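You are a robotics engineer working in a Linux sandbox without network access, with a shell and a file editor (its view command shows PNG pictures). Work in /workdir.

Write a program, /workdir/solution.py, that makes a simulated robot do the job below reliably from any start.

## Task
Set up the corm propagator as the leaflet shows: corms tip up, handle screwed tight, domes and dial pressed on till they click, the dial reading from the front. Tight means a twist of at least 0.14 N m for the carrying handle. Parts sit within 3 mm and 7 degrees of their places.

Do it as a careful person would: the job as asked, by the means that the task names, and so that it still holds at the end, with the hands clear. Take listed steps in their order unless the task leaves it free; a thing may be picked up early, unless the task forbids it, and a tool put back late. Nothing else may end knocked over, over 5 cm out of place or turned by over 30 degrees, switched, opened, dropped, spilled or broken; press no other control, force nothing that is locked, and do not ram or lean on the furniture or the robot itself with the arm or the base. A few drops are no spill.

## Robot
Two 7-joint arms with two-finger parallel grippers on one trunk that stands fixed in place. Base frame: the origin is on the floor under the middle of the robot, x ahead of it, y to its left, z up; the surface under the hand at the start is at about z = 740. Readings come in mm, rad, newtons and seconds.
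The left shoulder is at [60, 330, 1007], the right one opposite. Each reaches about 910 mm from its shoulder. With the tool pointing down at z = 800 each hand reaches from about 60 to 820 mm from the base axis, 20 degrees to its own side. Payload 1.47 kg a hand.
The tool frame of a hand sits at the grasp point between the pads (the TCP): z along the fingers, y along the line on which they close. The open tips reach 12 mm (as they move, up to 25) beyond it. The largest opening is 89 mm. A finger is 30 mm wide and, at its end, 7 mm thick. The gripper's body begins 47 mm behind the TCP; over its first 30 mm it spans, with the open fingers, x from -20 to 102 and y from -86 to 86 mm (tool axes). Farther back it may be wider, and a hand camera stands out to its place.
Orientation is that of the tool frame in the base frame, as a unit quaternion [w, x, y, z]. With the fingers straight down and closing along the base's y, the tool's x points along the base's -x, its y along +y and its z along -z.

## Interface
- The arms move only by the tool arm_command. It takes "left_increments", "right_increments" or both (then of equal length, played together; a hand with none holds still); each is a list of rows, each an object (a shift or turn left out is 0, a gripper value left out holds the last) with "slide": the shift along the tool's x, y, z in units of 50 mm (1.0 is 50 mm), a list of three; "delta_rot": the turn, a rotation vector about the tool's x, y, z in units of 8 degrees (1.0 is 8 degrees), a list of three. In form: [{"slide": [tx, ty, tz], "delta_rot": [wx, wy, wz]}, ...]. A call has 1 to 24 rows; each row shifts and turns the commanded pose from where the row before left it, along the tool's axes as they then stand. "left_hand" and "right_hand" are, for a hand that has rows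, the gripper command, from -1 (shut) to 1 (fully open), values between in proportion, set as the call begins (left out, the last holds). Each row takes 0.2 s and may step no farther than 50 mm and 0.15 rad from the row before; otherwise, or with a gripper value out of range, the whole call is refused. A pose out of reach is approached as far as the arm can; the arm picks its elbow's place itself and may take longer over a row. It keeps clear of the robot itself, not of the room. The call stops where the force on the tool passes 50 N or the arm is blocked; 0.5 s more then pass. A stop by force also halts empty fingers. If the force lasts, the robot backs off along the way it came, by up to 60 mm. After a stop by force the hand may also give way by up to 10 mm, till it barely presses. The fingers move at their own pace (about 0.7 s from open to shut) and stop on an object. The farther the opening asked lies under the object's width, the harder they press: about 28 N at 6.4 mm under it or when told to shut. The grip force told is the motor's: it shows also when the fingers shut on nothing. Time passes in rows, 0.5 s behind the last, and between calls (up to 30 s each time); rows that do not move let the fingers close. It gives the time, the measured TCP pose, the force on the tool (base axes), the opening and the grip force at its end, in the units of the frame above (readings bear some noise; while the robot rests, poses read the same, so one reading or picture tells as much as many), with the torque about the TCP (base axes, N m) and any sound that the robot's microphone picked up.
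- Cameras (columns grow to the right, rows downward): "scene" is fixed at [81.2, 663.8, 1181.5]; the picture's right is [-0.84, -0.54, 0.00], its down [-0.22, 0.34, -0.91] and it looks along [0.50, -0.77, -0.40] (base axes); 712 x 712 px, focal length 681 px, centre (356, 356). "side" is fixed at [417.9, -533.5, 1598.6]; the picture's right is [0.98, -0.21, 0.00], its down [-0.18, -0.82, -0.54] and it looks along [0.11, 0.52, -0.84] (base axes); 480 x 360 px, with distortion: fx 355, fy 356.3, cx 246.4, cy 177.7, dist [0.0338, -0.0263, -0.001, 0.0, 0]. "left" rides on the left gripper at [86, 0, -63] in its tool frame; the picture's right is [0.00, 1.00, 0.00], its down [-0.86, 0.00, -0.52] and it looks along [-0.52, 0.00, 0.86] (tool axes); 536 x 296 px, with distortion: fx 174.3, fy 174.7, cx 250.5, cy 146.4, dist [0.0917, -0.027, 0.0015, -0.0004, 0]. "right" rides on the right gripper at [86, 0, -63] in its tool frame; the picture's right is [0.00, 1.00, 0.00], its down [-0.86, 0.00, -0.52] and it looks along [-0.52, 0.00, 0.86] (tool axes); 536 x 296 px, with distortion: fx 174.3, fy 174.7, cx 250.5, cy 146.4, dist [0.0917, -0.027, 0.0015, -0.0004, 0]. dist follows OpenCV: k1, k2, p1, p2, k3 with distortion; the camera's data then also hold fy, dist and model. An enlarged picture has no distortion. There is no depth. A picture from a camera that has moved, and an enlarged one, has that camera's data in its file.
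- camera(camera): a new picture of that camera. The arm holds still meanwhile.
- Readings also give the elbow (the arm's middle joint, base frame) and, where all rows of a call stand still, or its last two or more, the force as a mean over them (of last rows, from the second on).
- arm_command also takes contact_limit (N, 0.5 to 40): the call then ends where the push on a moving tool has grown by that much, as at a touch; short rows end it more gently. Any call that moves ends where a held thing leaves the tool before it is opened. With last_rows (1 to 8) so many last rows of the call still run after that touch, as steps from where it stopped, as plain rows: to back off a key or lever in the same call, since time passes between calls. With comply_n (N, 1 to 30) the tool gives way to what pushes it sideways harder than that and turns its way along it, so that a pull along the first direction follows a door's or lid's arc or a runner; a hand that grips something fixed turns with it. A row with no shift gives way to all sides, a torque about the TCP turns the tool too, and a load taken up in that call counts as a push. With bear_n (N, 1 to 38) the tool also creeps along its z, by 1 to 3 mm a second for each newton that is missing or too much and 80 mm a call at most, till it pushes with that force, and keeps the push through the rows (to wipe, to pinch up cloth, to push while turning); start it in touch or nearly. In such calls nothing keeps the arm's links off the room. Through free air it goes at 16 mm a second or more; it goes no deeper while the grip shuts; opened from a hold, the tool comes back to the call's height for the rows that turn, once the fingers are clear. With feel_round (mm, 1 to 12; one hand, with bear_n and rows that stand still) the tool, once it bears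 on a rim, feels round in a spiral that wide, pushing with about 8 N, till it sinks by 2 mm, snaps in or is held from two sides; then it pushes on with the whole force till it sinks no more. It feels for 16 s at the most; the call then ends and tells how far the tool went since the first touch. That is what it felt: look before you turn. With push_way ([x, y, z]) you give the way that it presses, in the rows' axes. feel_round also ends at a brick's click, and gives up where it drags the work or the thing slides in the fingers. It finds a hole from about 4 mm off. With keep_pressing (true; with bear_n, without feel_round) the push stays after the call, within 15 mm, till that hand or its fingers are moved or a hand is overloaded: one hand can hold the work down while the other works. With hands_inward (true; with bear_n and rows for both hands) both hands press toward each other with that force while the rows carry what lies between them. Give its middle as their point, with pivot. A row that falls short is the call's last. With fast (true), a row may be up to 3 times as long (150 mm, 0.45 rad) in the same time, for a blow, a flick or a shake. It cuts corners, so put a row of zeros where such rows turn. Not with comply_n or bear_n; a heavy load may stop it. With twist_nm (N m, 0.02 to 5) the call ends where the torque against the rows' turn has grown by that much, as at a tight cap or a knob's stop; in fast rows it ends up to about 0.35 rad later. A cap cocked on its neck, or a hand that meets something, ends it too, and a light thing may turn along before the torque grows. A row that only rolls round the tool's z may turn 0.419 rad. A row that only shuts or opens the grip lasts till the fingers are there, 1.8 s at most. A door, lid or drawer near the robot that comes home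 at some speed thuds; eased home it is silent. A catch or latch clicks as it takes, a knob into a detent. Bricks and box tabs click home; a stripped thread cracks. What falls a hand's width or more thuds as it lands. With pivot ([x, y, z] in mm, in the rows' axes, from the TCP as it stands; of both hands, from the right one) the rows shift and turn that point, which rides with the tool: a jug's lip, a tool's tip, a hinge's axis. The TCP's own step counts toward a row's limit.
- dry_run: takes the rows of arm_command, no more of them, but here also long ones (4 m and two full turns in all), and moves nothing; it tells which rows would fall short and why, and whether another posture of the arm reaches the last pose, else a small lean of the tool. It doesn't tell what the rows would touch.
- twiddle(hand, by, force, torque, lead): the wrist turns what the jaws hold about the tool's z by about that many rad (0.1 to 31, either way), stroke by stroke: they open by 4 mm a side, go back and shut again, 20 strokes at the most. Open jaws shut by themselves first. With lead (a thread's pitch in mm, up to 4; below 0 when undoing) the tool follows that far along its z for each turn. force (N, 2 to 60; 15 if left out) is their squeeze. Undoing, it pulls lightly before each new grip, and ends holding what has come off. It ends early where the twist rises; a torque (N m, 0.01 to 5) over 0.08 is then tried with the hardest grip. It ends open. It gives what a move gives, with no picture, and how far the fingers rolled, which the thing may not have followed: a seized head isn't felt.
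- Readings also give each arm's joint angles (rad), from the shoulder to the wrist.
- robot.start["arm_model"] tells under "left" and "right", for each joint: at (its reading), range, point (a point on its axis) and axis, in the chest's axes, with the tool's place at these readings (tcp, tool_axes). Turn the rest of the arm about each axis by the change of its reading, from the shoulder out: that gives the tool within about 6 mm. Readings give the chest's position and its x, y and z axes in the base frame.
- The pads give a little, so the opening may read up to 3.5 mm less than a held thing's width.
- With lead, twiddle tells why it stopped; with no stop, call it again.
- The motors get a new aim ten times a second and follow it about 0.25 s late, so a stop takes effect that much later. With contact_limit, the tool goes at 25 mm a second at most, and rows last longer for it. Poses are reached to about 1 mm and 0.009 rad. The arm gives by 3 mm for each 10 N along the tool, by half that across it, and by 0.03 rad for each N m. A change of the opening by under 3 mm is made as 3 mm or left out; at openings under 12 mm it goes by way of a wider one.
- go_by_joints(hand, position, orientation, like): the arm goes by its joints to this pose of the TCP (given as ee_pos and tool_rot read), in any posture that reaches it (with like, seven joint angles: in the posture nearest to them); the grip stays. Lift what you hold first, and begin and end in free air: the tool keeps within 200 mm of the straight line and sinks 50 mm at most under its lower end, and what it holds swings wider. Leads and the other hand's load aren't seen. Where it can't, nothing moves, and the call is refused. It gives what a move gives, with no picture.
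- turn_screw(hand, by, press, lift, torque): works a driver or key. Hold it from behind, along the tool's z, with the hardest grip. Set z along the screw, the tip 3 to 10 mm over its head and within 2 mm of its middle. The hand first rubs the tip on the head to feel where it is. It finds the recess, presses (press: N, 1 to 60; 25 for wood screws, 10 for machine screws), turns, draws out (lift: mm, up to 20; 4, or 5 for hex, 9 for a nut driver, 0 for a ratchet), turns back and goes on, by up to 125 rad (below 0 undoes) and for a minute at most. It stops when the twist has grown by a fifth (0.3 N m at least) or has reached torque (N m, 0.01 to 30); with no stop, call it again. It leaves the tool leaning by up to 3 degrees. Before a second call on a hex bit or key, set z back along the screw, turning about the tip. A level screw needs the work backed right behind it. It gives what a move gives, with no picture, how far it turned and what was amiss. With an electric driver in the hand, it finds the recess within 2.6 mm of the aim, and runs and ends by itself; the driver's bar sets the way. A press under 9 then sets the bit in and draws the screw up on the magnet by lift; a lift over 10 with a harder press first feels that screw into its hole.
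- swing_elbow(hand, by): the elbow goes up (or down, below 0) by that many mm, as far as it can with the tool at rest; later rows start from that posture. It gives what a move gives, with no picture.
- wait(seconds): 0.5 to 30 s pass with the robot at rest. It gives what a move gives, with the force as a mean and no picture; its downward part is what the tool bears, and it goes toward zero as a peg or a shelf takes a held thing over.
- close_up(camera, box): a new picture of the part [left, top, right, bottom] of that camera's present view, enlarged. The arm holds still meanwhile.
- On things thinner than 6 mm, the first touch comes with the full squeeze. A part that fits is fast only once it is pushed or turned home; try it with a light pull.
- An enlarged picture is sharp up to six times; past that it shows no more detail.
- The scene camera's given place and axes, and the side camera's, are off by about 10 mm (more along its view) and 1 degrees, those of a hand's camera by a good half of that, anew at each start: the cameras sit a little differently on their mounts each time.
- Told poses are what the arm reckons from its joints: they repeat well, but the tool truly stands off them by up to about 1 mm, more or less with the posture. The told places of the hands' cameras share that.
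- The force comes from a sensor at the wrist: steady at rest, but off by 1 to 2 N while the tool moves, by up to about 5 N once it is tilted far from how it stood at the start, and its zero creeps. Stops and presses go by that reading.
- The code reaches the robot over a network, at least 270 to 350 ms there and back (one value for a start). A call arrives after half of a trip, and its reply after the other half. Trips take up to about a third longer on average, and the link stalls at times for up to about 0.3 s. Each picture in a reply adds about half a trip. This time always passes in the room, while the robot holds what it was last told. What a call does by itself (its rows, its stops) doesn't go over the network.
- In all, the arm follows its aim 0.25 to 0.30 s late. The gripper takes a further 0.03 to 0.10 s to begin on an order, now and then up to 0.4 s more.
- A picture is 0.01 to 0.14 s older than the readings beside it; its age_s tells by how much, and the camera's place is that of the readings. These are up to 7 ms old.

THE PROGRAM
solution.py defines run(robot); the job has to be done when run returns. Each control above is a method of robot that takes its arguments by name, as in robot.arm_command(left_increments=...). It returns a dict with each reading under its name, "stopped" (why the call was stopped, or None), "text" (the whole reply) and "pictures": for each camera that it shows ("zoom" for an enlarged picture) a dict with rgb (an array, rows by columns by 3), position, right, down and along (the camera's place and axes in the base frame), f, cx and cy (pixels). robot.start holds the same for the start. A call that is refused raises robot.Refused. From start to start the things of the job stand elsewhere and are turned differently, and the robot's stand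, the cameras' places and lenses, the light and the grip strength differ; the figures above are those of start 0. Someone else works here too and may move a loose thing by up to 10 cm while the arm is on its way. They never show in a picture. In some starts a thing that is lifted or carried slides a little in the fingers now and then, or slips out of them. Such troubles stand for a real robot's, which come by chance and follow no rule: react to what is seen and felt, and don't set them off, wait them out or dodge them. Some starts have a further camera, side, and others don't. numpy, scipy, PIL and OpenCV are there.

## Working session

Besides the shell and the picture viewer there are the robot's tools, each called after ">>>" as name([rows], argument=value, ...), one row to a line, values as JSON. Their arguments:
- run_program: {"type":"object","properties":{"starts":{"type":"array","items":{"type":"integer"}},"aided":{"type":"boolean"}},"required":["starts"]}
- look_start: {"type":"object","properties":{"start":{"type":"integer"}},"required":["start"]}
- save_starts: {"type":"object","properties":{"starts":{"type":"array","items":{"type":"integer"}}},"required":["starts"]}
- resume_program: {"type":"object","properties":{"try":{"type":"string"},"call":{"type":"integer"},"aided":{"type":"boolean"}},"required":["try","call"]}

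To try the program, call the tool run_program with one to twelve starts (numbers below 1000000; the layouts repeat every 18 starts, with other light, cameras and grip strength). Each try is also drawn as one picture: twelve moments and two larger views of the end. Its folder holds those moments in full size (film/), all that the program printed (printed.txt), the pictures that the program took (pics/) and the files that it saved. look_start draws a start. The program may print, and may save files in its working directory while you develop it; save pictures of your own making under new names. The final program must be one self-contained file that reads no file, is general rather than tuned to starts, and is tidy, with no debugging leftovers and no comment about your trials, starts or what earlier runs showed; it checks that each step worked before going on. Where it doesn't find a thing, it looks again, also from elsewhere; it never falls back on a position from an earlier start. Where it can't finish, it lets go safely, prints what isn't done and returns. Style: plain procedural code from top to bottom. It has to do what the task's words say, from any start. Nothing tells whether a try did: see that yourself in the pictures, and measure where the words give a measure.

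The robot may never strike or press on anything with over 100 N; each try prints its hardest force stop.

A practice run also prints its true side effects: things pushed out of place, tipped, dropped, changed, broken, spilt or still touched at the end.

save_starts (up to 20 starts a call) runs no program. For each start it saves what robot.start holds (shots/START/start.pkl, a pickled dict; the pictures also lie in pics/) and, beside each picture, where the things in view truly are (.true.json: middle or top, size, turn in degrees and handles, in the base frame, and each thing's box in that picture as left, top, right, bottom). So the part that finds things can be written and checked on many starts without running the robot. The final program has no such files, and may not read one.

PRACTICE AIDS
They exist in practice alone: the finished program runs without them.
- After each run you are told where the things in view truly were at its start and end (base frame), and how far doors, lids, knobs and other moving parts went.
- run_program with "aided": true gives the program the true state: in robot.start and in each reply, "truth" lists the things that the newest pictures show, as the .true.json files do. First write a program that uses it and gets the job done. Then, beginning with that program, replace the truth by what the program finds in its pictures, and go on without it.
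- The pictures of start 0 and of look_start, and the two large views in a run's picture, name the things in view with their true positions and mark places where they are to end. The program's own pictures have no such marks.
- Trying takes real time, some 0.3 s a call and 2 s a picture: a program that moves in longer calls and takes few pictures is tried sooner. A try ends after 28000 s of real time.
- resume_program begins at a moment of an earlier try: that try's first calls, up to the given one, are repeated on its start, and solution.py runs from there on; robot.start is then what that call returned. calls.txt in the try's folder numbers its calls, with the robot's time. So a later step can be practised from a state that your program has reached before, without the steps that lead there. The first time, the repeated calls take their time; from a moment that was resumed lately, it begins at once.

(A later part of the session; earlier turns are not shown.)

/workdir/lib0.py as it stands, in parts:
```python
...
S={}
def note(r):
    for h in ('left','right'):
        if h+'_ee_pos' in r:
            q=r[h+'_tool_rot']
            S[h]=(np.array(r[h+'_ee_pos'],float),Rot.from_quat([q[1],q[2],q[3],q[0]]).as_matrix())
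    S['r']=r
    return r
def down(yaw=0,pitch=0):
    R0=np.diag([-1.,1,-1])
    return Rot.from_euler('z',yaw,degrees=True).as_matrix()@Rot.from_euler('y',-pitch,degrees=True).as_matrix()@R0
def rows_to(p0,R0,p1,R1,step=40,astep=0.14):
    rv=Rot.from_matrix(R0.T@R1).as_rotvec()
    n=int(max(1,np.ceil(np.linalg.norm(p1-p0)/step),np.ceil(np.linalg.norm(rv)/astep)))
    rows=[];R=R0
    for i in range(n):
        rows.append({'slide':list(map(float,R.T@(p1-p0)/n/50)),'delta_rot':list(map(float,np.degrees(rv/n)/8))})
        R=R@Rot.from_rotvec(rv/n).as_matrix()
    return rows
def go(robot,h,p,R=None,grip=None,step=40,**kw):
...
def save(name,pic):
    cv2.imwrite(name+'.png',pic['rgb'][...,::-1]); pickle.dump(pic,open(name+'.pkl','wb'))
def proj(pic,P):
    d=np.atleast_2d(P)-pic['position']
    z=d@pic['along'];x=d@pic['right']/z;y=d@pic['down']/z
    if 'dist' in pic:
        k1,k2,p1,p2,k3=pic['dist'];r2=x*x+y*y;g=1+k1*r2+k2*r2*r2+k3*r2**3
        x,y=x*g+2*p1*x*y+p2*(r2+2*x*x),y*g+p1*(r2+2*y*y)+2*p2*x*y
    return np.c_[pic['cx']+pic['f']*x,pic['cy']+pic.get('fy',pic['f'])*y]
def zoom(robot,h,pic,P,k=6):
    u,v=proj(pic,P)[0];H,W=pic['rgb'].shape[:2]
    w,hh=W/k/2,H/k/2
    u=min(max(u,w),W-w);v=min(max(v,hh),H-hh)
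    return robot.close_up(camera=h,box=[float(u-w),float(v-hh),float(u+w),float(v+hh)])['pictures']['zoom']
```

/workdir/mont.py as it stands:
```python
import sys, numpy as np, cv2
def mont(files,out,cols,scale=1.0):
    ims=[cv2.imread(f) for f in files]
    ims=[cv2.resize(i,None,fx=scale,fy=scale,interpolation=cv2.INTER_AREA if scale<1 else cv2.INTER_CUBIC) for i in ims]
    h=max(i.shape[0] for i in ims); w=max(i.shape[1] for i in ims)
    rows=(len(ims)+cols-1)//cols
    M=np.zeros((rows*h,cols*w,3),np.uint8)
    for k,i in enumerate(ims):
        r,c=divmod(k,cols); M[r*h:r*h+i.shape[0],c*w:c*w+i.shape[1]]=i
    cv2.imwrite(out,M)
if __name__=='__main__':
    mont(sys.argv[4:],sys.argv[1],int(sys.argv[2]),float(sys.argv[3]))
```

```bash
cd /workdir; cat > tv.py <<'E'
import json,glob,pickle,numpy as np,cv2
from lib0 import proj
def truth(s):
    T={}
    for f in glob.glob(f'shots/{s}/pics/*.true.json'):
        for t in json.load(open(f))['things']:
            T[(t['name'],tuple(t['centre']))]=t
    return T
def topview(pic,z,x0,x1,y0,y1,res):
    xs=np.arange(x1,x0,-res);ys=np.arange(y1,y0,-res)
    X,Y=np.meshgrid(xs,ys,indexing='ij')
    P=np.c_[X.ravel(),Y.ravel(),np.full(X.size,z)]
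    uv=proj(pic,P).astype(np.float32).reshape(*X.shape,2)
    return cv2.remap(pic['rgb'],uv[...,0],uv[...,1],cv2.INTER_LINEAR)
if __name__=='__main__':
  for s in range(18):
    d=pickle.load(open(f'shots/{s}/start.pkl','rb'))
    c='side' if 'side' in d['pictures'] else 'scene'
    im=np.ascontiguousarray(topview(d['pictures']['left'],742,300,1000,-550,600,2.2)[...,::-1])
    f=lambda x,y:(int((600-y)/2.2),int((1000-x)/2.2))
    for sy in (330,-330): cv2.circle(im,f(60,sy),int(715/2.2),(0,255,255),1)
    for (n,p),t in truth(s).items(): cv2.circle(im,f(p[0],p[1]),2,(0,0,255),-1)
    cv2.putText(im,str(s),(5,25),0,0.9,(255,255,255),2)
    cv2.imwrite(f'v/t{s}.png',im)
    T=truth(s)
    print(s,list(d['pictures']),d['pictures']['left']['rgb'].shape,d['pictures']['left']['f'],d['pictures']['right']['f'],[ (p[:2],t['yaw']) for (n,p),t in T.items() if 'base' in n])
    print('    ',' '.join(f"{n.split()[1][:3]}({p[0]:.0f},{p[1]:.0f})" for (n,p),t in sorted(T.items()) if 'base' not in n))
E
python3 tv.py; python3 mont.py v/a.png 3 1 v/t{0,1,2,3,4,5,6,7,8,9,10,11,12,13,14,15,16,17}.png
```

```text
0 ['scene', 'right', 'left', 'side'] (296, 536, 3) 174.3 174.3 [((578.0, -25.0), 28.0)]
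     cor(460,-300) cor(460,-235) dom(577,-355) dom(577,-265) dom(675,-248) cor(486,194) cor(487,350) cup(578,227) cup(578,317) cup(661,316) cup(684,238) cor(486,246) cor(486,298) cor(503,-300) cor(503,-235)
1 ['scene', 'right', 'left', 'side'] (296, 536, 3) 174.3 174.3 [((544.0, 86.0), 82.0)]
     cor(410,-200) cor(410,-135) dom(523,-181) dom(527,-255) dom(605,-156) cor(435,292) cor(435,448) cup(527,325) cup(527,415) cup(610,415) cup(620,346) cor(435,344) cor(435,396) cor(453,-200) cor(453,-135)
2 ['scene', 'right', 'left', 'side'] (296, 536, 3) 174.3 174.3 [((602.0, 18.0), -92.0)]
     cor(460,-250) cor(460,-185) dom(577,-305) dom(577,-215) dom(660,-215) cor(463,251) cor(471,407) cup(561,369) cup(574,245) cup(644,365) cup(648,224) cor(466,303) cor(468,355) cor(503,-250) cor(503,-185)
3 ['scene', 'right', 'left', 'side'] (296, 536, 3) 174.3 174.3 [((627.0, -72.0), 98.0)]
     cor(510,-350) cor(510,-285) dom(627,-405) dom(632,-333) dom(710,-315) cor(518,295) cor(540,141) cup(613,276) cup(643,146) cup(696,288) cup(708,199) cor(525,244) cor(533,193) cor(553,-350) cor(553,-285)
4 ['scene', 'right', 'left', 'side'] (296, 536, 3) 174.3 174.3 [((740.0, -29.0), -90.0)]
     cor(560,-300) cor(560,-235) dom(677,-355) dom(677,-265) dom(760,-265) cor(581,338) cor(590,183) cup(674,311) cup(679,221) cup(757,315) cup(762,226) cor(584,286) cor(587,235) cor(603,-300) cor(603,-235)
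5 ['scene', 'right', 'left', 'side'] (296, 536, 3) 174.3 174.3 [((676.0, 135.0), -84.0)]
     cor(560,-150) cor(560,-85) dom(677,-205) dom(685,-103) dom(760,-115) cor(585,342) cor(585,498) cup(677,375) cup(677,465) cup(760,465) cup(781,325) cor(585,394) cor(585,446) cor(603,-150) cor(603,-85)
6 ['scene', 'right', 'left', 'side'] (296, 536, 3) 174.3 174.3 [((586.0, -14.0), -75.0)]
     cor(460,-300) cor(460,-235) dom(577,-355) dom(577,-265) dom(667,-245) cor(485,192) cor(485,348) cup(577,225) cup(577,315) cup(647,190) cup(660,315) cor(485,244) cor(485,296) cor(503,-300) cor(503,-235)
7 ['scene', 'right', 'left', 'side'] (296, 536, 3) 174.3 174.3 [((555.0, 87.0), -93.0)]
     cor(410,-200) cor(410,-135) dom(527,-255) dom(527,-165) dom(610,-165) cor(429,434) cor(431,278) cup(522,402) cup(523,312) cup(605,403) cup(630,319) cor(430,382) cor(431,330) cor(453,-200) cor(453,-135)
8 ['scene', 'right', 'left', 'side'] (296, 536, 3) 174.3 174.3 [((575.0, 95.0), -87.0)]
     cor(460,-200) cor(460,-135) dom(577,-255) dom(577,-165) dom(660,-165) cor(485,292) cor(485,448) cup(577,415) cup(579,269) cup(660,415) cup(669,313) cor(485,344) cor(485,396) cor(503,-200) cor(503,-135)
9 ['scene', 'right', 'left', 'side'] (296, 536, 3) 174.3 174.3 [((607.0, 27.0), -76.0)]
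     cor(460,-250) cor(460,-185) dom(577,-305) dom(577,-215) dom(660,-215) cor(466,388) cor(468,232) cup(558,356) cup(579,234) cup(641,357) cup(658,237) cor(467,284) cor(467,336) cor(503,-250) cor(503,-185)
10 ['scene', 'right', 'left', 'side'] (296, 536, 3) 174.3 174.3 [((630.0, 9.0), 87.0)]
     cor(510,-250) cor(510,-185) dom(627,-305) dom(627,-215) dom(710,-215) cor(523,243) cor(533,399) cup(617,270) cup(623,360) cup(700,264) cup(705,354) cor(526,295) cor(530,347) cor(553,-250) cor(553,-185)
11 ['scene', 'right', 'left', 'side'] (296, 536, 3) 174.3 174.3 [((722.0, 34.0), -83.0)]
     cor(560,-250) cor(560,-185) dom(677,-305) dom(677,-215) dom(760,-215) cor(585,242) cor(585,398) cup(677,275) cup(677,365) cup(746,227) cup(760,365) cor(585,294) cor(585,346) cor(603,-250) cor(603,-185)
12 ['scene', 'right', 'left', 'side'] (296, 536, 3) 174.3 174.3 [((656.0, 66.0), -93.0)]
     cor(510,-200) cor(510,-135) dom(627,-255) dom(627,-165) dom(710,-165) cor(524,445) cor(539,290) cup(619,422) cup(628,332) cup(701,430) cup(708,317) cor(529,394) cor(534,342) cor(553,-200) cor(553,-135)
13 ['scene', 'right', 'left', 'side'] (296, 536, 3) 174.3 174.3 [((640.0, 84.0), -98.0)]
     cor(510,-200) cor(510,-135) dom(627,-255) dom(627,-165) dom(710,-165) cor(533,440) cor(538,284) cup(625,296) cup(626,409) cup(709,412) cup(733,338) cor(535,388) cor(536,336) cor(553,-200) cor(553,-135)
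14 ['scene', 'right', 'left', 'side'] (296, 536, 3) 174.3 174.3 [((619.0, -29.0), 79.0)]
     cor(460,-300) cor(460,-235) dom(564,-275) dom(577,-355) dom(660,-265) cor(473,345) cor(485,189) cup(565,252) cup(567,319) cup(650,325) cup(680,187) cor(477,293) cor(481,241) cor(503,-300) cor(503,-235)
15 ['scene', 'right', 'left', 'side'] (296, 536, 3) 174.3 174.3 [((646.0, -34.0), -93.0)]
     cor(510,-300) cor(510,-235) dom(627,-355) dom(627,-265) dom(710,-265) cor(531,335) cor(545,179) cup(625,310) cup(633,220) cup(708,317) cup(720,186) cor(536,283) cor(540,231) cor(553,-300) cor(553,-235)
16 ['scene', 'right', 'left', 'side'] (296, 536, 3) 174.3 174.3 [((612.0, -25.0), -88.0)]
     cor(460,-300) cor(460,-235) dom(579,-254) dom(595,-344) dom(660,-265) cor(484,335) cor(485,179) cup(576,303) cup(577,213) cup(646,193) cup(659,303) cor(484,283) cor(485,231) cor(503,-300) cor(503,-235)
17 ['scene', 'right', 'left', 'side'] (296, 536, 3) 174.3 174.3 [((578.0, 69.0), -177.0)]
     cor(460,-200) cor(460,-135) dom(577,-255) dom(577,-165) dom(660,-165) cor(465,433) cor(478,278) cup(559,408) cup(567,318) cup(642,415) cup(658,289) cor(469,381) cor(474,329) cor(503,-200) cor(503,-135)
```

View /workdir/v/a.png

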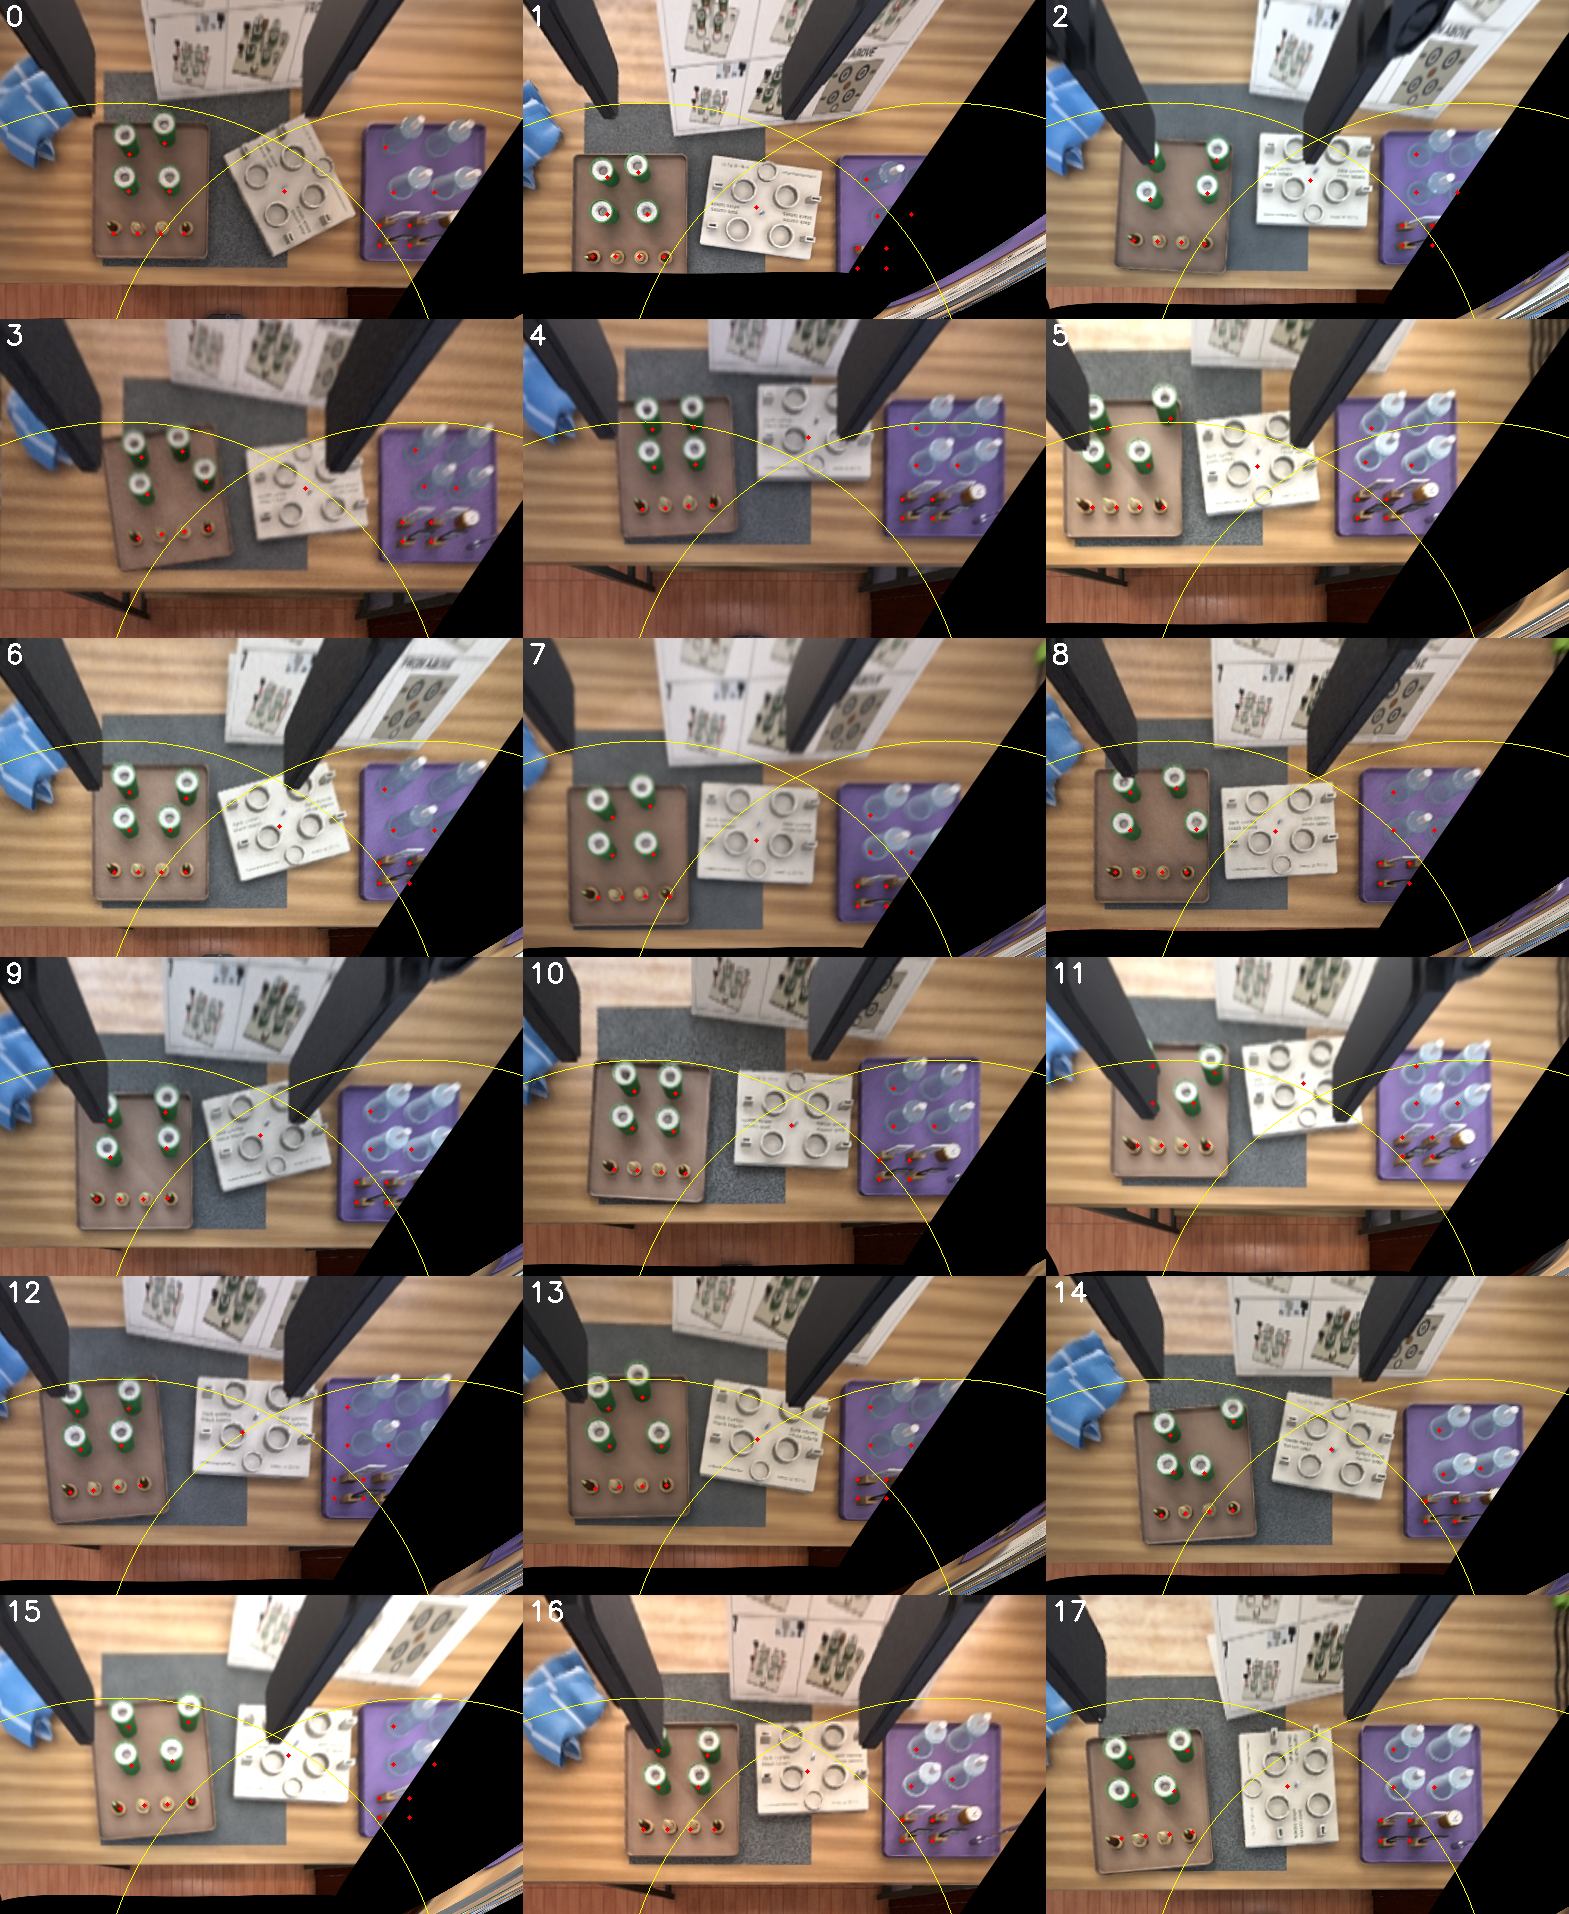

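```bash
cd /workdir; cat >> lib0.py <<'E'
def shot(robot,h,name,P=None,k=6):
    if P is None or 'pic' not in S or S['pic'][0]!=(h,tuple(S[h][0])):
        r=robot.camera(camera=h); pic=r['pictures'][h]; S['pic']=((h,tuple(S[h][0])),pic)
        if P is None:
            pic['tool']=S[h]; pic['hand']=h; save(name,pic); return pic
    z=zoom(robot,h,S['pic'][1],P,k); z['tool']=S[h]; z['hand']=h; save(name,z); return z
E
cat lib0.py > solution.py; cat >> solution.py <<'E'
def run(robot):
    note(robot.start)
    r=go(robot,'right',[400,-400,1000],down())
    n=0
    for p,yaw,pitch in [([600,0,930],0,0),([560,0,880],-40,0),([540,-20,930],-90,-10),([520,0,950],-150,0),([600,0,950],-60,15),([640,20,900],0,-15),([580,0,1000],-20,10)]:
        r=go(robot,'left',p,down(yaw,pitch))
        print(p,yaw,pitch,r['text'][:1500] if n<2 or np.linalg.norm(S['left'][0]-p)>2 else r['left_joint angles'])
        shot(robot,'left',f'A{n}')
        shot(robot,'left',f'A{n}z',[578,-25,756],1.5 if n%2==0 else 2.5)
        n+=1
    print(robot.dry_run(left_increments=rows_to(*S['left'],np.array([800,0,800.]),down(),step=100))['text'])
    r=go(robot,'left',[480,0,950],down(0,0))
    shot(robot,'left','Af0',S['left'][0]+[0,44,-10],4)
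    shot(robot,'left','Af1',S['left'][0]+[0,-44,-10],4)
    r=go(robot,'left',[480,0,950],down(0,0),grip=-1)
    r=note(robot.wait(seconds=1)); print(r['text'])
    shot(robot,'left','Af2',S['left'][0]+[0,0,-10],4)
    r=go(robot,'right',[470,-180,850],down(90,50))
    print(r['text'])
    shot(robot,'right','G0')
    shot(robot,'right','G1',S['left'][0]+[0,0,60],1.5)
    r=go(robot,'left',[480,0,950],down(-90,0))
    shot(robot,'right','G2',S['left'][0]+[0,0,60],1.5)
    r=go(robot,'left',[480,0,950],down(-90,0),grip=1)
    r=note(robot.wait(seconds=1));
    shot(robot,'right','G3',S['left'][0]+[0,0,60],1.5)
E
```

```text
(no output)
```

>>> run_program(starts=[0], aided=true)

```text
start 0: the program ran to its end; ended at 48 s after 41 calls; force stops 0; side effects: none; picture: runs/004_start0/film.png
truly, at the start (base frame, mm): propagator base middle [578.0, -25.0, 756.0], turned 28.0 degrees; green cup middle [578.0, 317.0, 762.0], turned -90.0 degrees; dark corm middle [487.0, 350.0, 761.0], turned -90.0 degrees; black corm label middle [460.0, -235.0, 769.0], turned -90.0 degrees; green cup middle [578.0, 227.0, 762.0], turned -90.0 degrees; pale corm middle [486.0, 298.0, 761.0], turned -90.0 degrees; white corm label middle [503.0, -235.0, 769.0], turned -90.0 degrees; green cup middle [661.0, 316.0, 762.0], turned -90.0 degrees; dark corm middle [486.0, 194.0, 761.0], turned -90.0 degrees; black corm label middle [460.0, -300.0, 769.0], turned -90.0 degrees; green cup middle [684.0, 238.0, 762.0], turned -108.0 degrees; pale corm middle [486.0, 246.0, 761.0], turned -90.0 degrees; white corm label middle [503.0, -300.0, 769.0], turned -90.0 degrees; clear dome middle [577.0, -265.0, 770.0], turned -90.0 degrees; clear dome middle [577.0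, -355.0, 770.0], turned -90.0 degrees; clear dome middle [675.0, -248.0, 770.0], turned -169.0 degrees
truly, at the end (base frame, mm): propagator base middle [578.0, -25.0, 756.0], turned 28.0 degrees; green cup middle [578.0, 317.0, 762.0], turned -90.0 degrees; dark corm middle [487.0, 350.0, 761.0], turned -90.0 degrees; black corm label middle [460.0, -235.0, 769.0], turned -90.0 degrees; green cup middle [578.0, 227.0, 762.0], turned -90.0 degrees; pale corm middle [486.0, 298.0, 761.0], turned -90.0 degrees; white corm label middle [503.0, -235.0, 769.0], turned -90.0 degrees; green cup middle [661.0, 316.0, 762.0], turned -90.0 degrees; dark corm middle [486.0, 194.0, 761.0], turned -90.0 degrees; black corm label middle [460.0, -300.0, 769.0], turned -90.0 degrees; green cup middle [684.0, 238.0, 762.0], turned -108.0 degrees; pale corm middle [486.0, 246.0, 761.0], turned -90.0 degrees; white corm label middle [503.0, -300.0, 769.0], turned -90.0 degrees; clear dome middle [577.0, -265.0, 770.0], turned -90.0 degrees; clear dome middle [577.0, -355.0, 770.0], turned -90.0 degrees; clear dome middle [675.0, -248.0, 770.0], turned -169.0 degrees
 can: row 9 (row 9: the arm is stretched; short by 6.0 mm and 0.087 rad)
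right_ee_pos: [399.6, -400.2, 1000.1]
right_tool_rot: [0.002, -0.001, 1.0, 0.002]
right_ft_force: [-0.1, 0.1, 0.0]
right_torque: [-0.02, -0.02, 0.0]
right_finger_gap: 88.8
right_gripper_force: 0.1
right_joint angles: [0.784, -0.675, -0.789, 2.346, -0.471, 1.333, -2.908]
right_elbow: [-23.0, -464.9, 1258.8]
left joints allow a turn about the tool's z of: [0.524, -5.585]
chest position: [-0.1, -0.0, 1006.9]
chest axes: [[1.0, 0.0, 0.0], [0.0, 1.0, 0.0], [0.0, 0.0, 1.0]]
[580, 0, 1000] -20 10 [-0.269, 1.346, 1.943, 1.445, -1.522, 1.848, -2.278]
left hand would fall short: row 2, 3 (row 2: the arm is stretched; short by 22.0 mm and 0.035 rad; no clear posture reaches the last pose from here)
time_s: 34.3
left_ee_pos: [479.9, -0.7, 949.4]
left_tool_rot: [-0.001, 0.0, 1.0, 0.001]
left_ft_force: [-0.1, 0.2, 0.1]
left_mean force: [-0.08, 0.29, 0.19]
left_torque: [-0.03, -0.01, -0.01]
left_finger_gap: 0.0
left_gripper_force: 22.7
left_joint angles: [-0.33, 1.429, 1.939, 1.693, -1.374, 1.916, -1.716]
left_elbow: [348.2, 377.0, 1067.2]
right_ee_pos: [399.6, -400.2, 1000.1]
right_tool_rot: [0.002, -0.001, 1.0, 0.002]
right_ft_force: [-0.3, 0.1, -0.1]
right_mean force: [-0.17, 0.17, -0.09]
right_torque: [-0.02, -0.05, 0.0]
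right_finger_gap: 88.8
right_gripper_force: 0.1
right_joint angles: [0.784, -0.675, -0.789, 2.346, -0.471, 1.333, -2.908]
right_elbow: [-23.0, -464.9, 1258.8]
chest position: [-0.1, -0.0, 1006.9]
chest axes: [[1.0, 0.0, 0.0], [0.0, 1.0, 0.0], [0.0, 0.0, 1.0]]
time_s: 38.0
left_ee_pos: [480.0, -0.4, 949.4]
left_tool_rot: [-0.001, -0.001, 1.0, 0.001]
left_ft_force: [-0.1, 0.1, 0.1]
left_torque: [-0.02, -0.02, 0.0]
left_finger_gap: 0.0
left_gripper_force: 22.3
left_joint angles: [-0.33, 1.429, 1.939, 1.695, -1.374, 1.916, -1.716]
left_elbow: [348.2, 377.0, 1067.2]
right_ee_pos: [439.1, -275.0, 915.7]
right_tool_rot: [0.182, -0.391, 0.884, 0.182]
right_ft_force: [1.4, -0.7, -1.0]
right_torque: [0.16, 0.12, 0.12]
right_finger_gap: 88.8
right_gripper_force: 0.0
right_joint angles: [1.573, -2.016, -1.162, 2.506, -1.361, 1.669, -3.058]
right_elbow: [108.9, -603.0, 898.9]
right hand out of reach, approached as far as the arm can: row 8 (row 8: joint 2, 7 at its end (1 is at the shoulder); short by 14.0 mm and 0.105 rad)
right joints allow a turn about the tool's z of: [6.283, 0.0]
chest position: [-0.0, -0.0, 1006.9]
chest axes: [[1.0, 0.0001, 0.0], [-0.0001, 1.0, 0.0], [0.0, 0.0, 1.0]]
```

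```bash
cd /workdir; R=runs/004_start0; grep -E "^\[|left_ee_pos|left_joint|reach|STOP" $R/printed.txt | cut -c1-200 | head -40;  python3 mont.py v/b.png 3 1 $R/{A0,A0z,A1z,A2z,A3z,A4z,A5z,A6z,Af0,Af1,Af2,G0,G1,G2,G3}.png;python3 -c "
import cv2; cv2.imwrite('v/b.png',cv2.imread('v/b.png')[::-1,::-1])"
```

```text
[600, 0, 930] 0 0 time_s: 5.3
left_ee_pos: [599.8, 1.2, 930.9]
left_joint angles: [0.667, 0.6, -0.171, 1.321, 0.101, 1.229, -2.649]
[560, 0, 880] -40 0 time_s: 9.4
left_ee_pos: [559.8, -2.3, 879.1]
left_joint angles: [0.159, 0.581, 0.541, 1.587, -0.325, 1.063, -3.06]
[540, -20, 930] -90 -10 time_s: 12.4
left_ee_pos: [549.8, -10.2, 906.3]
left_joint angles: [-0.152, 1.454, 1.847, 1.377, -1.518, 1.957, -3.058]
left hand out of reach, approached as far as the arm can: row 5 (row 5: joint 7 at its end (1 is at the shoulder); short by 8.0 mm and 0.122 rad)
[520, 0, 950] -150 0 time_s: 15.4
left_ee_pos: [549.3, -11.0, 906.0]
left_joint angles: [-0.145, 1.47, 1.864, 1.375, -1.539, 1.974, -3.058]
left hand out of reach, approached as far as the arm can: row 1 (row 1: joint 7 at its end (1 is at the shoulder); short by 5.0 mm and 0.14 rad)
[600, 0, 950] -60 15 [-0.347, 1.559, 1.984, 1.536, -1.611, 1.728, -3.009]
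[640, 20, 900] 0 -15 time_s: 23.5
left_ee_pos: [637.1, 20.5, 904.0]
left_joint angles: [0.278, 1.361, 1.763, 0.346, -1.531, 2.009, -2.546]
left hand out of reach, approached as far as the arm can: row 9 (row 9: the arm is stretched; short by 6.0 mm and 0.087 rad)
[580, 0, 1000] -20 10 [-0.269, 1.346, 1.943, 1.445, -1.522, 1.848, -2.278]
left hand would fall short: row 2, 3 (row 2: the arm is stretched; short by 22.0 mm and 0.035 rad; no clear posture reaches the last pose from here)
left_ee_pos: [479.9, -0.7, 949.4]
left_joint angles: [-0.33, 1.429, 1.939, 1.693, -1.374, 1.916, -1.716]
left_ee_pos: [480.0, -0.4, 949.4]
left_joint angles: [-0.33, 1.429, 1.939, 1.695, -1.374, 1.916, -1.716]
right hand out of reach, approached as far as the arm can: row 8 (row 8: joint 2, 7 at its end (1 is at the shoulder); short by 14.0 mm and 0.105 rad)
```

View /workdir/v/b.png

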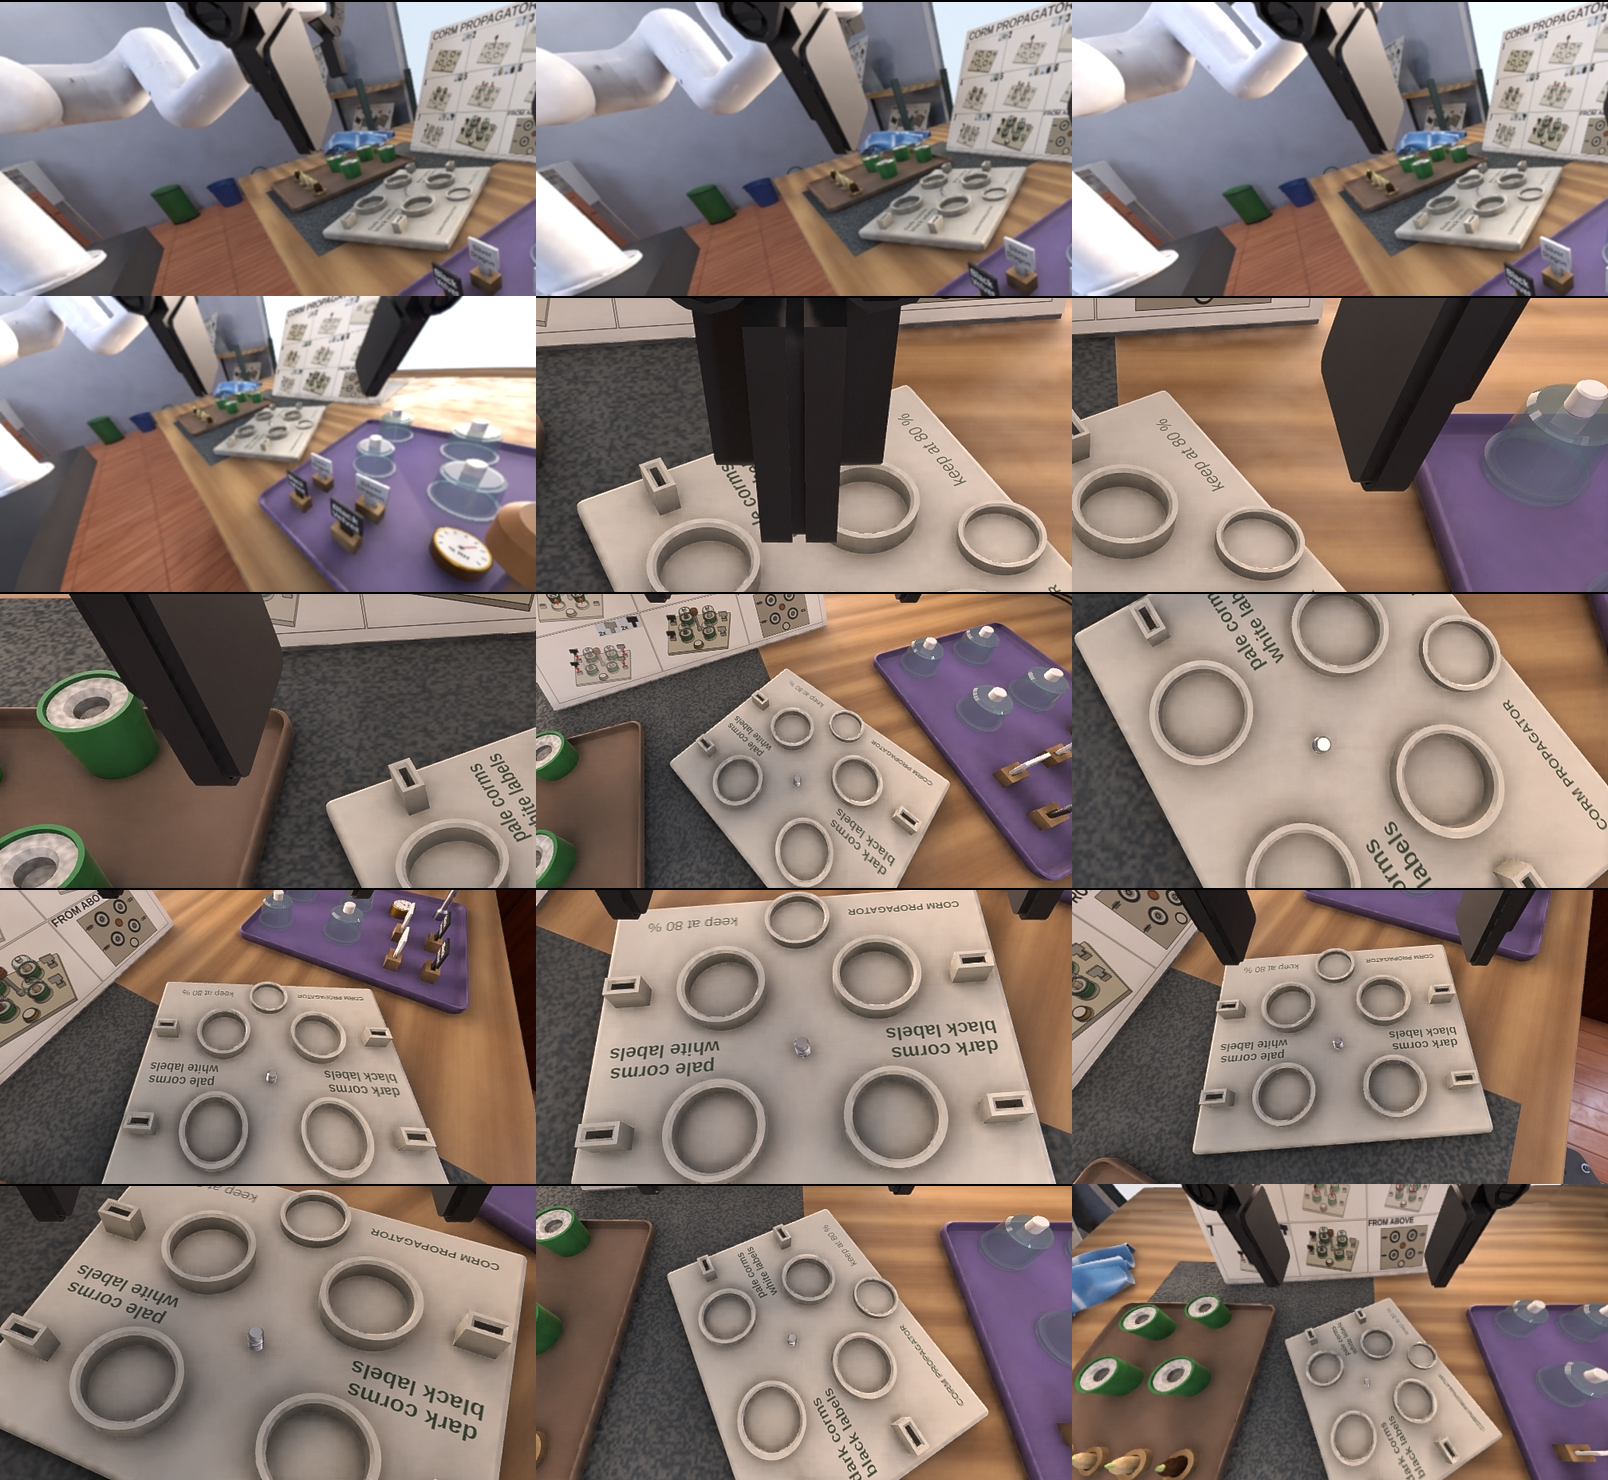

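```bash
cd /workdir; cat > geo.py <<'E'
import pickle,numpy as np,cv2
from scipy.spatial.transform import Rotation as Rot
from scipy.optimize import least_squares
from lib0 import proj
def load(p): return pickle.load(open(p,'rb'))
def corr(pic,c):
    q=dict(pic); A=np.c_[pic['right'],pic['down'],pic['along']]
    U,_,Vt=np.linalg.svd(A);A=U@Vt
    q['position']=pic['position']+A@c[:3]
    A=A@Rot.from_rotvec(c[3:6]).as_matrix()
    q['right'],q['down'],q['along']=A.T
    return q
def rays(pic,uv):
    uv=np.atleast_2d(np.array(uv,float))
    x=(uv[:,0]-pic['cx'])/pic['f'];y=(uv[:,1]-pic['cy'])/pic.get('fy',pic['f'])
    if 'dist' in pic:
        n=cv2.undistortPointsIter(np.c_[x,y].reshape(-1,1,2),np.eye(3),np.array(pic['dist'],float),None,None,(3,30,1e-9)).reshape(-1,2);x,y=n.T
    d=np.outer(x,pic['right'])+np.outer(y,pic['down'])+pic['along']
    return d/np.linalg.norm(d,axis=1)[:,None]
def onz(pic,uv,z):
    d=rays(pic,uv);return pic['position']+d*((z-pic['position'][2])/d[:,2])[:,None]
def top(pic,z,c,half,res,yaw=0):
    a=np.arange(-half[0],half[0],res);b=np.arange(half[1],-half[1],-res)
    X,Y=np.meshgrid(a,b);cs,sn=np.cos(np.radians(yaw)),np.sin(np.radians(yaw))
    P=np.c_[c[0]+cs*X.ravel()-sn*Y.ravel(),c[1]+sn*X.ravel()+cs*Y.ravel(),np.full(X.size,z)]
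    uv=proj(pic,P).astype(np.float32).reshape(*X.shape,2)
    return cv2.remap(pic['rgb'],uv[...,0],uv[...,1],cv2.INTER_CUBIC),uv
def ba(pics,centre,off=0.0,half=(260,260),res=0.6,z=748):
    sift=cv2.SIFT_create(contrastThreshold=0.015);F=[]
    for p in pics:
        im,uv=top(p,z,centre,half,res);H,W=p['rgb'].shape[:2]
        m=((uv[...,0]>6)&(uv[...,0]<W-6)&(uv[...,1]>6)&(uv[...,1]<H-6)).astype(np.uint8)
        k,d=sift.detectAndCompute(cv2.cvtColor(im,cv2.COLOR_RGB2GRAY),m)
        xy=np.array([a.pt for a in k],np.float32)-0.25
        u=cv2.remap(uv,xy[:,0:1].copy(),xy[:,1:2].copy(),cv2.INTER_LINEAR)[:,0]
        F.append((xy,d,u))
    M=[]
    for i in range(len(pics)):
        for j in range(i):
            if np.linalg.norm(pics[i]['position']-pics[j]['position'])<20: continue
            ms=cv2.BFMatcher().knnMatch(F[i][1],F[j][1],k=2)
            g=[(a.queryIdx,a.trainIdx) for a,b in ms if a.distance<0.7*b.distance and np.linalg.norm(F[i][0][a.queryIdx]-F[j][0][a.trainIdx])*res<30]
            if len(g)>5:
                g=np.array(g);M.append((i,j,F[i][2][g[:,0]]+off,F[j][2][g[:,1]]+off))
    def f(c):
        Q=[corr(p,c) for p in pics];r=[]
        for i,j,a,b in M:
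            da,db=rays(Q[i],a),rays(Q[j],b);n=np.cross(da,db);n/=np.linalg.norm(n,axis=1)[:,None]
            r.append(n@(Q[i]['position']-Q[j]['position']))
        return np.concatenate(r)
    s=least_squares(f,np.zeros(6),loss='cauchy',f_scale=1,x_scale=[1,1,1,.004,.004,.004])
    s=least_squares(f,s.x,loss='cauchy',f_scale=0.3,x_scale=[1,1,1,.004,.004,.004])
    print(len(s.fun),'median res',np.median(abs(s.fun)),s.x[:3].round(2),np.degrees(s.x[3:]).round(3))
    Q=[corr(p,s.x) for p in pics];P=[]
    for i,j,a,b in M:
        da,db=rays(Q[i],a),rays(Q[j],b);w=Q[j]['position']-Q[i]['position']
        d=(da*db).sum(1);t=(da@w-d*(db@w))/(1-d*d);P.append(Q[i]['position']+da*t[:,None])
    return s.x,np.concatenate(P)
E
python3 - <<'E'
from geo import *
R='runs/004_start0/'
pics=[load(R+f'A{i}z.pkl') for i in range(7)]
for off in (0,0.5):
    c,P=ba(pics,[578,-25],off)
    h,e=np.histogram(P[:,2],np.arange(735,765,1));print(dict(zip(e.tolist(),h.tolist())))
np.save('c0L.npy',c)
ims=[]
for i in (0,1,3,6):
    ims.append(top(corr(pics[i],c),754,[578,-25],(130,105),0.33,28+90)[0][...,::-1])
cv2.imwrite('v/a.png',np.vstack([np.hstack(ims[:2]),np.hstack(ims[2:])]))
print({k:v for k,v in pics[0].items() if k!='rgb'})
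E
```

```text
6853 median res 0.18146622076768382 [-2.69 -4.37 -3.89] [ 0.376  0.943 -0.03 ]
{735: 2, 736: 5, 737: 22, 738: 62, 739: 230, 740: 613, 741: 1379, 742: 1385, 743: 576, 744: 328, 745: 166, 746: 66, 747: 25, 748: 18, 749: 8, 750: 18, 751: 22, 752: 45, 753: 55, 754: 90, 755: 211, 756: 430, 757: 480, 758: 210, 759: 60, 760: 30, 761: 13, 762: 10, 763: 21}
6853 median res 0.19264737152299471 [-2.98 -4.42 -4.04] [ 0.457  0.941 -0.117]
{735: 1, 736: 6, 737: 18, 738: 68, 739: 243, 740: 577, 741: 1052, 742: 1288, 743: 748, 744: 465, 745: 244, 746: 97, 747: 46, 748: 23, 749: 6, 750: 21, 751: 26, 752: 26, 753: 44, 754: 128, 755: 289, 756: 432, 757: 394, 758: 181, 759: 72, 760: 36, 761: 16, 762: 11, 763: 16}
{'position': array([514.1,   1.1, 995.3]), 'right': array([-9.0e-04,  1.0e+00,  1.3e-03]), 'down': array([8.549e-01, 1.000e-04, 5.187e-01]), 'along': array([ 0.5187,  0.0017, -0.8549]), 'f': 269.2, 'cx': 294.3, 'cy': 215.7, 'age_s': 0.042, 'tool': (array([599.8,   1.2, 930.9]), array([[-0.999998, -0.002   ,  0.      ],
       [-0.002   ,  0.999998,  0.      ],
       [-0.      ,  0.      , -1.      ]])), 'hand': 'left'}
```

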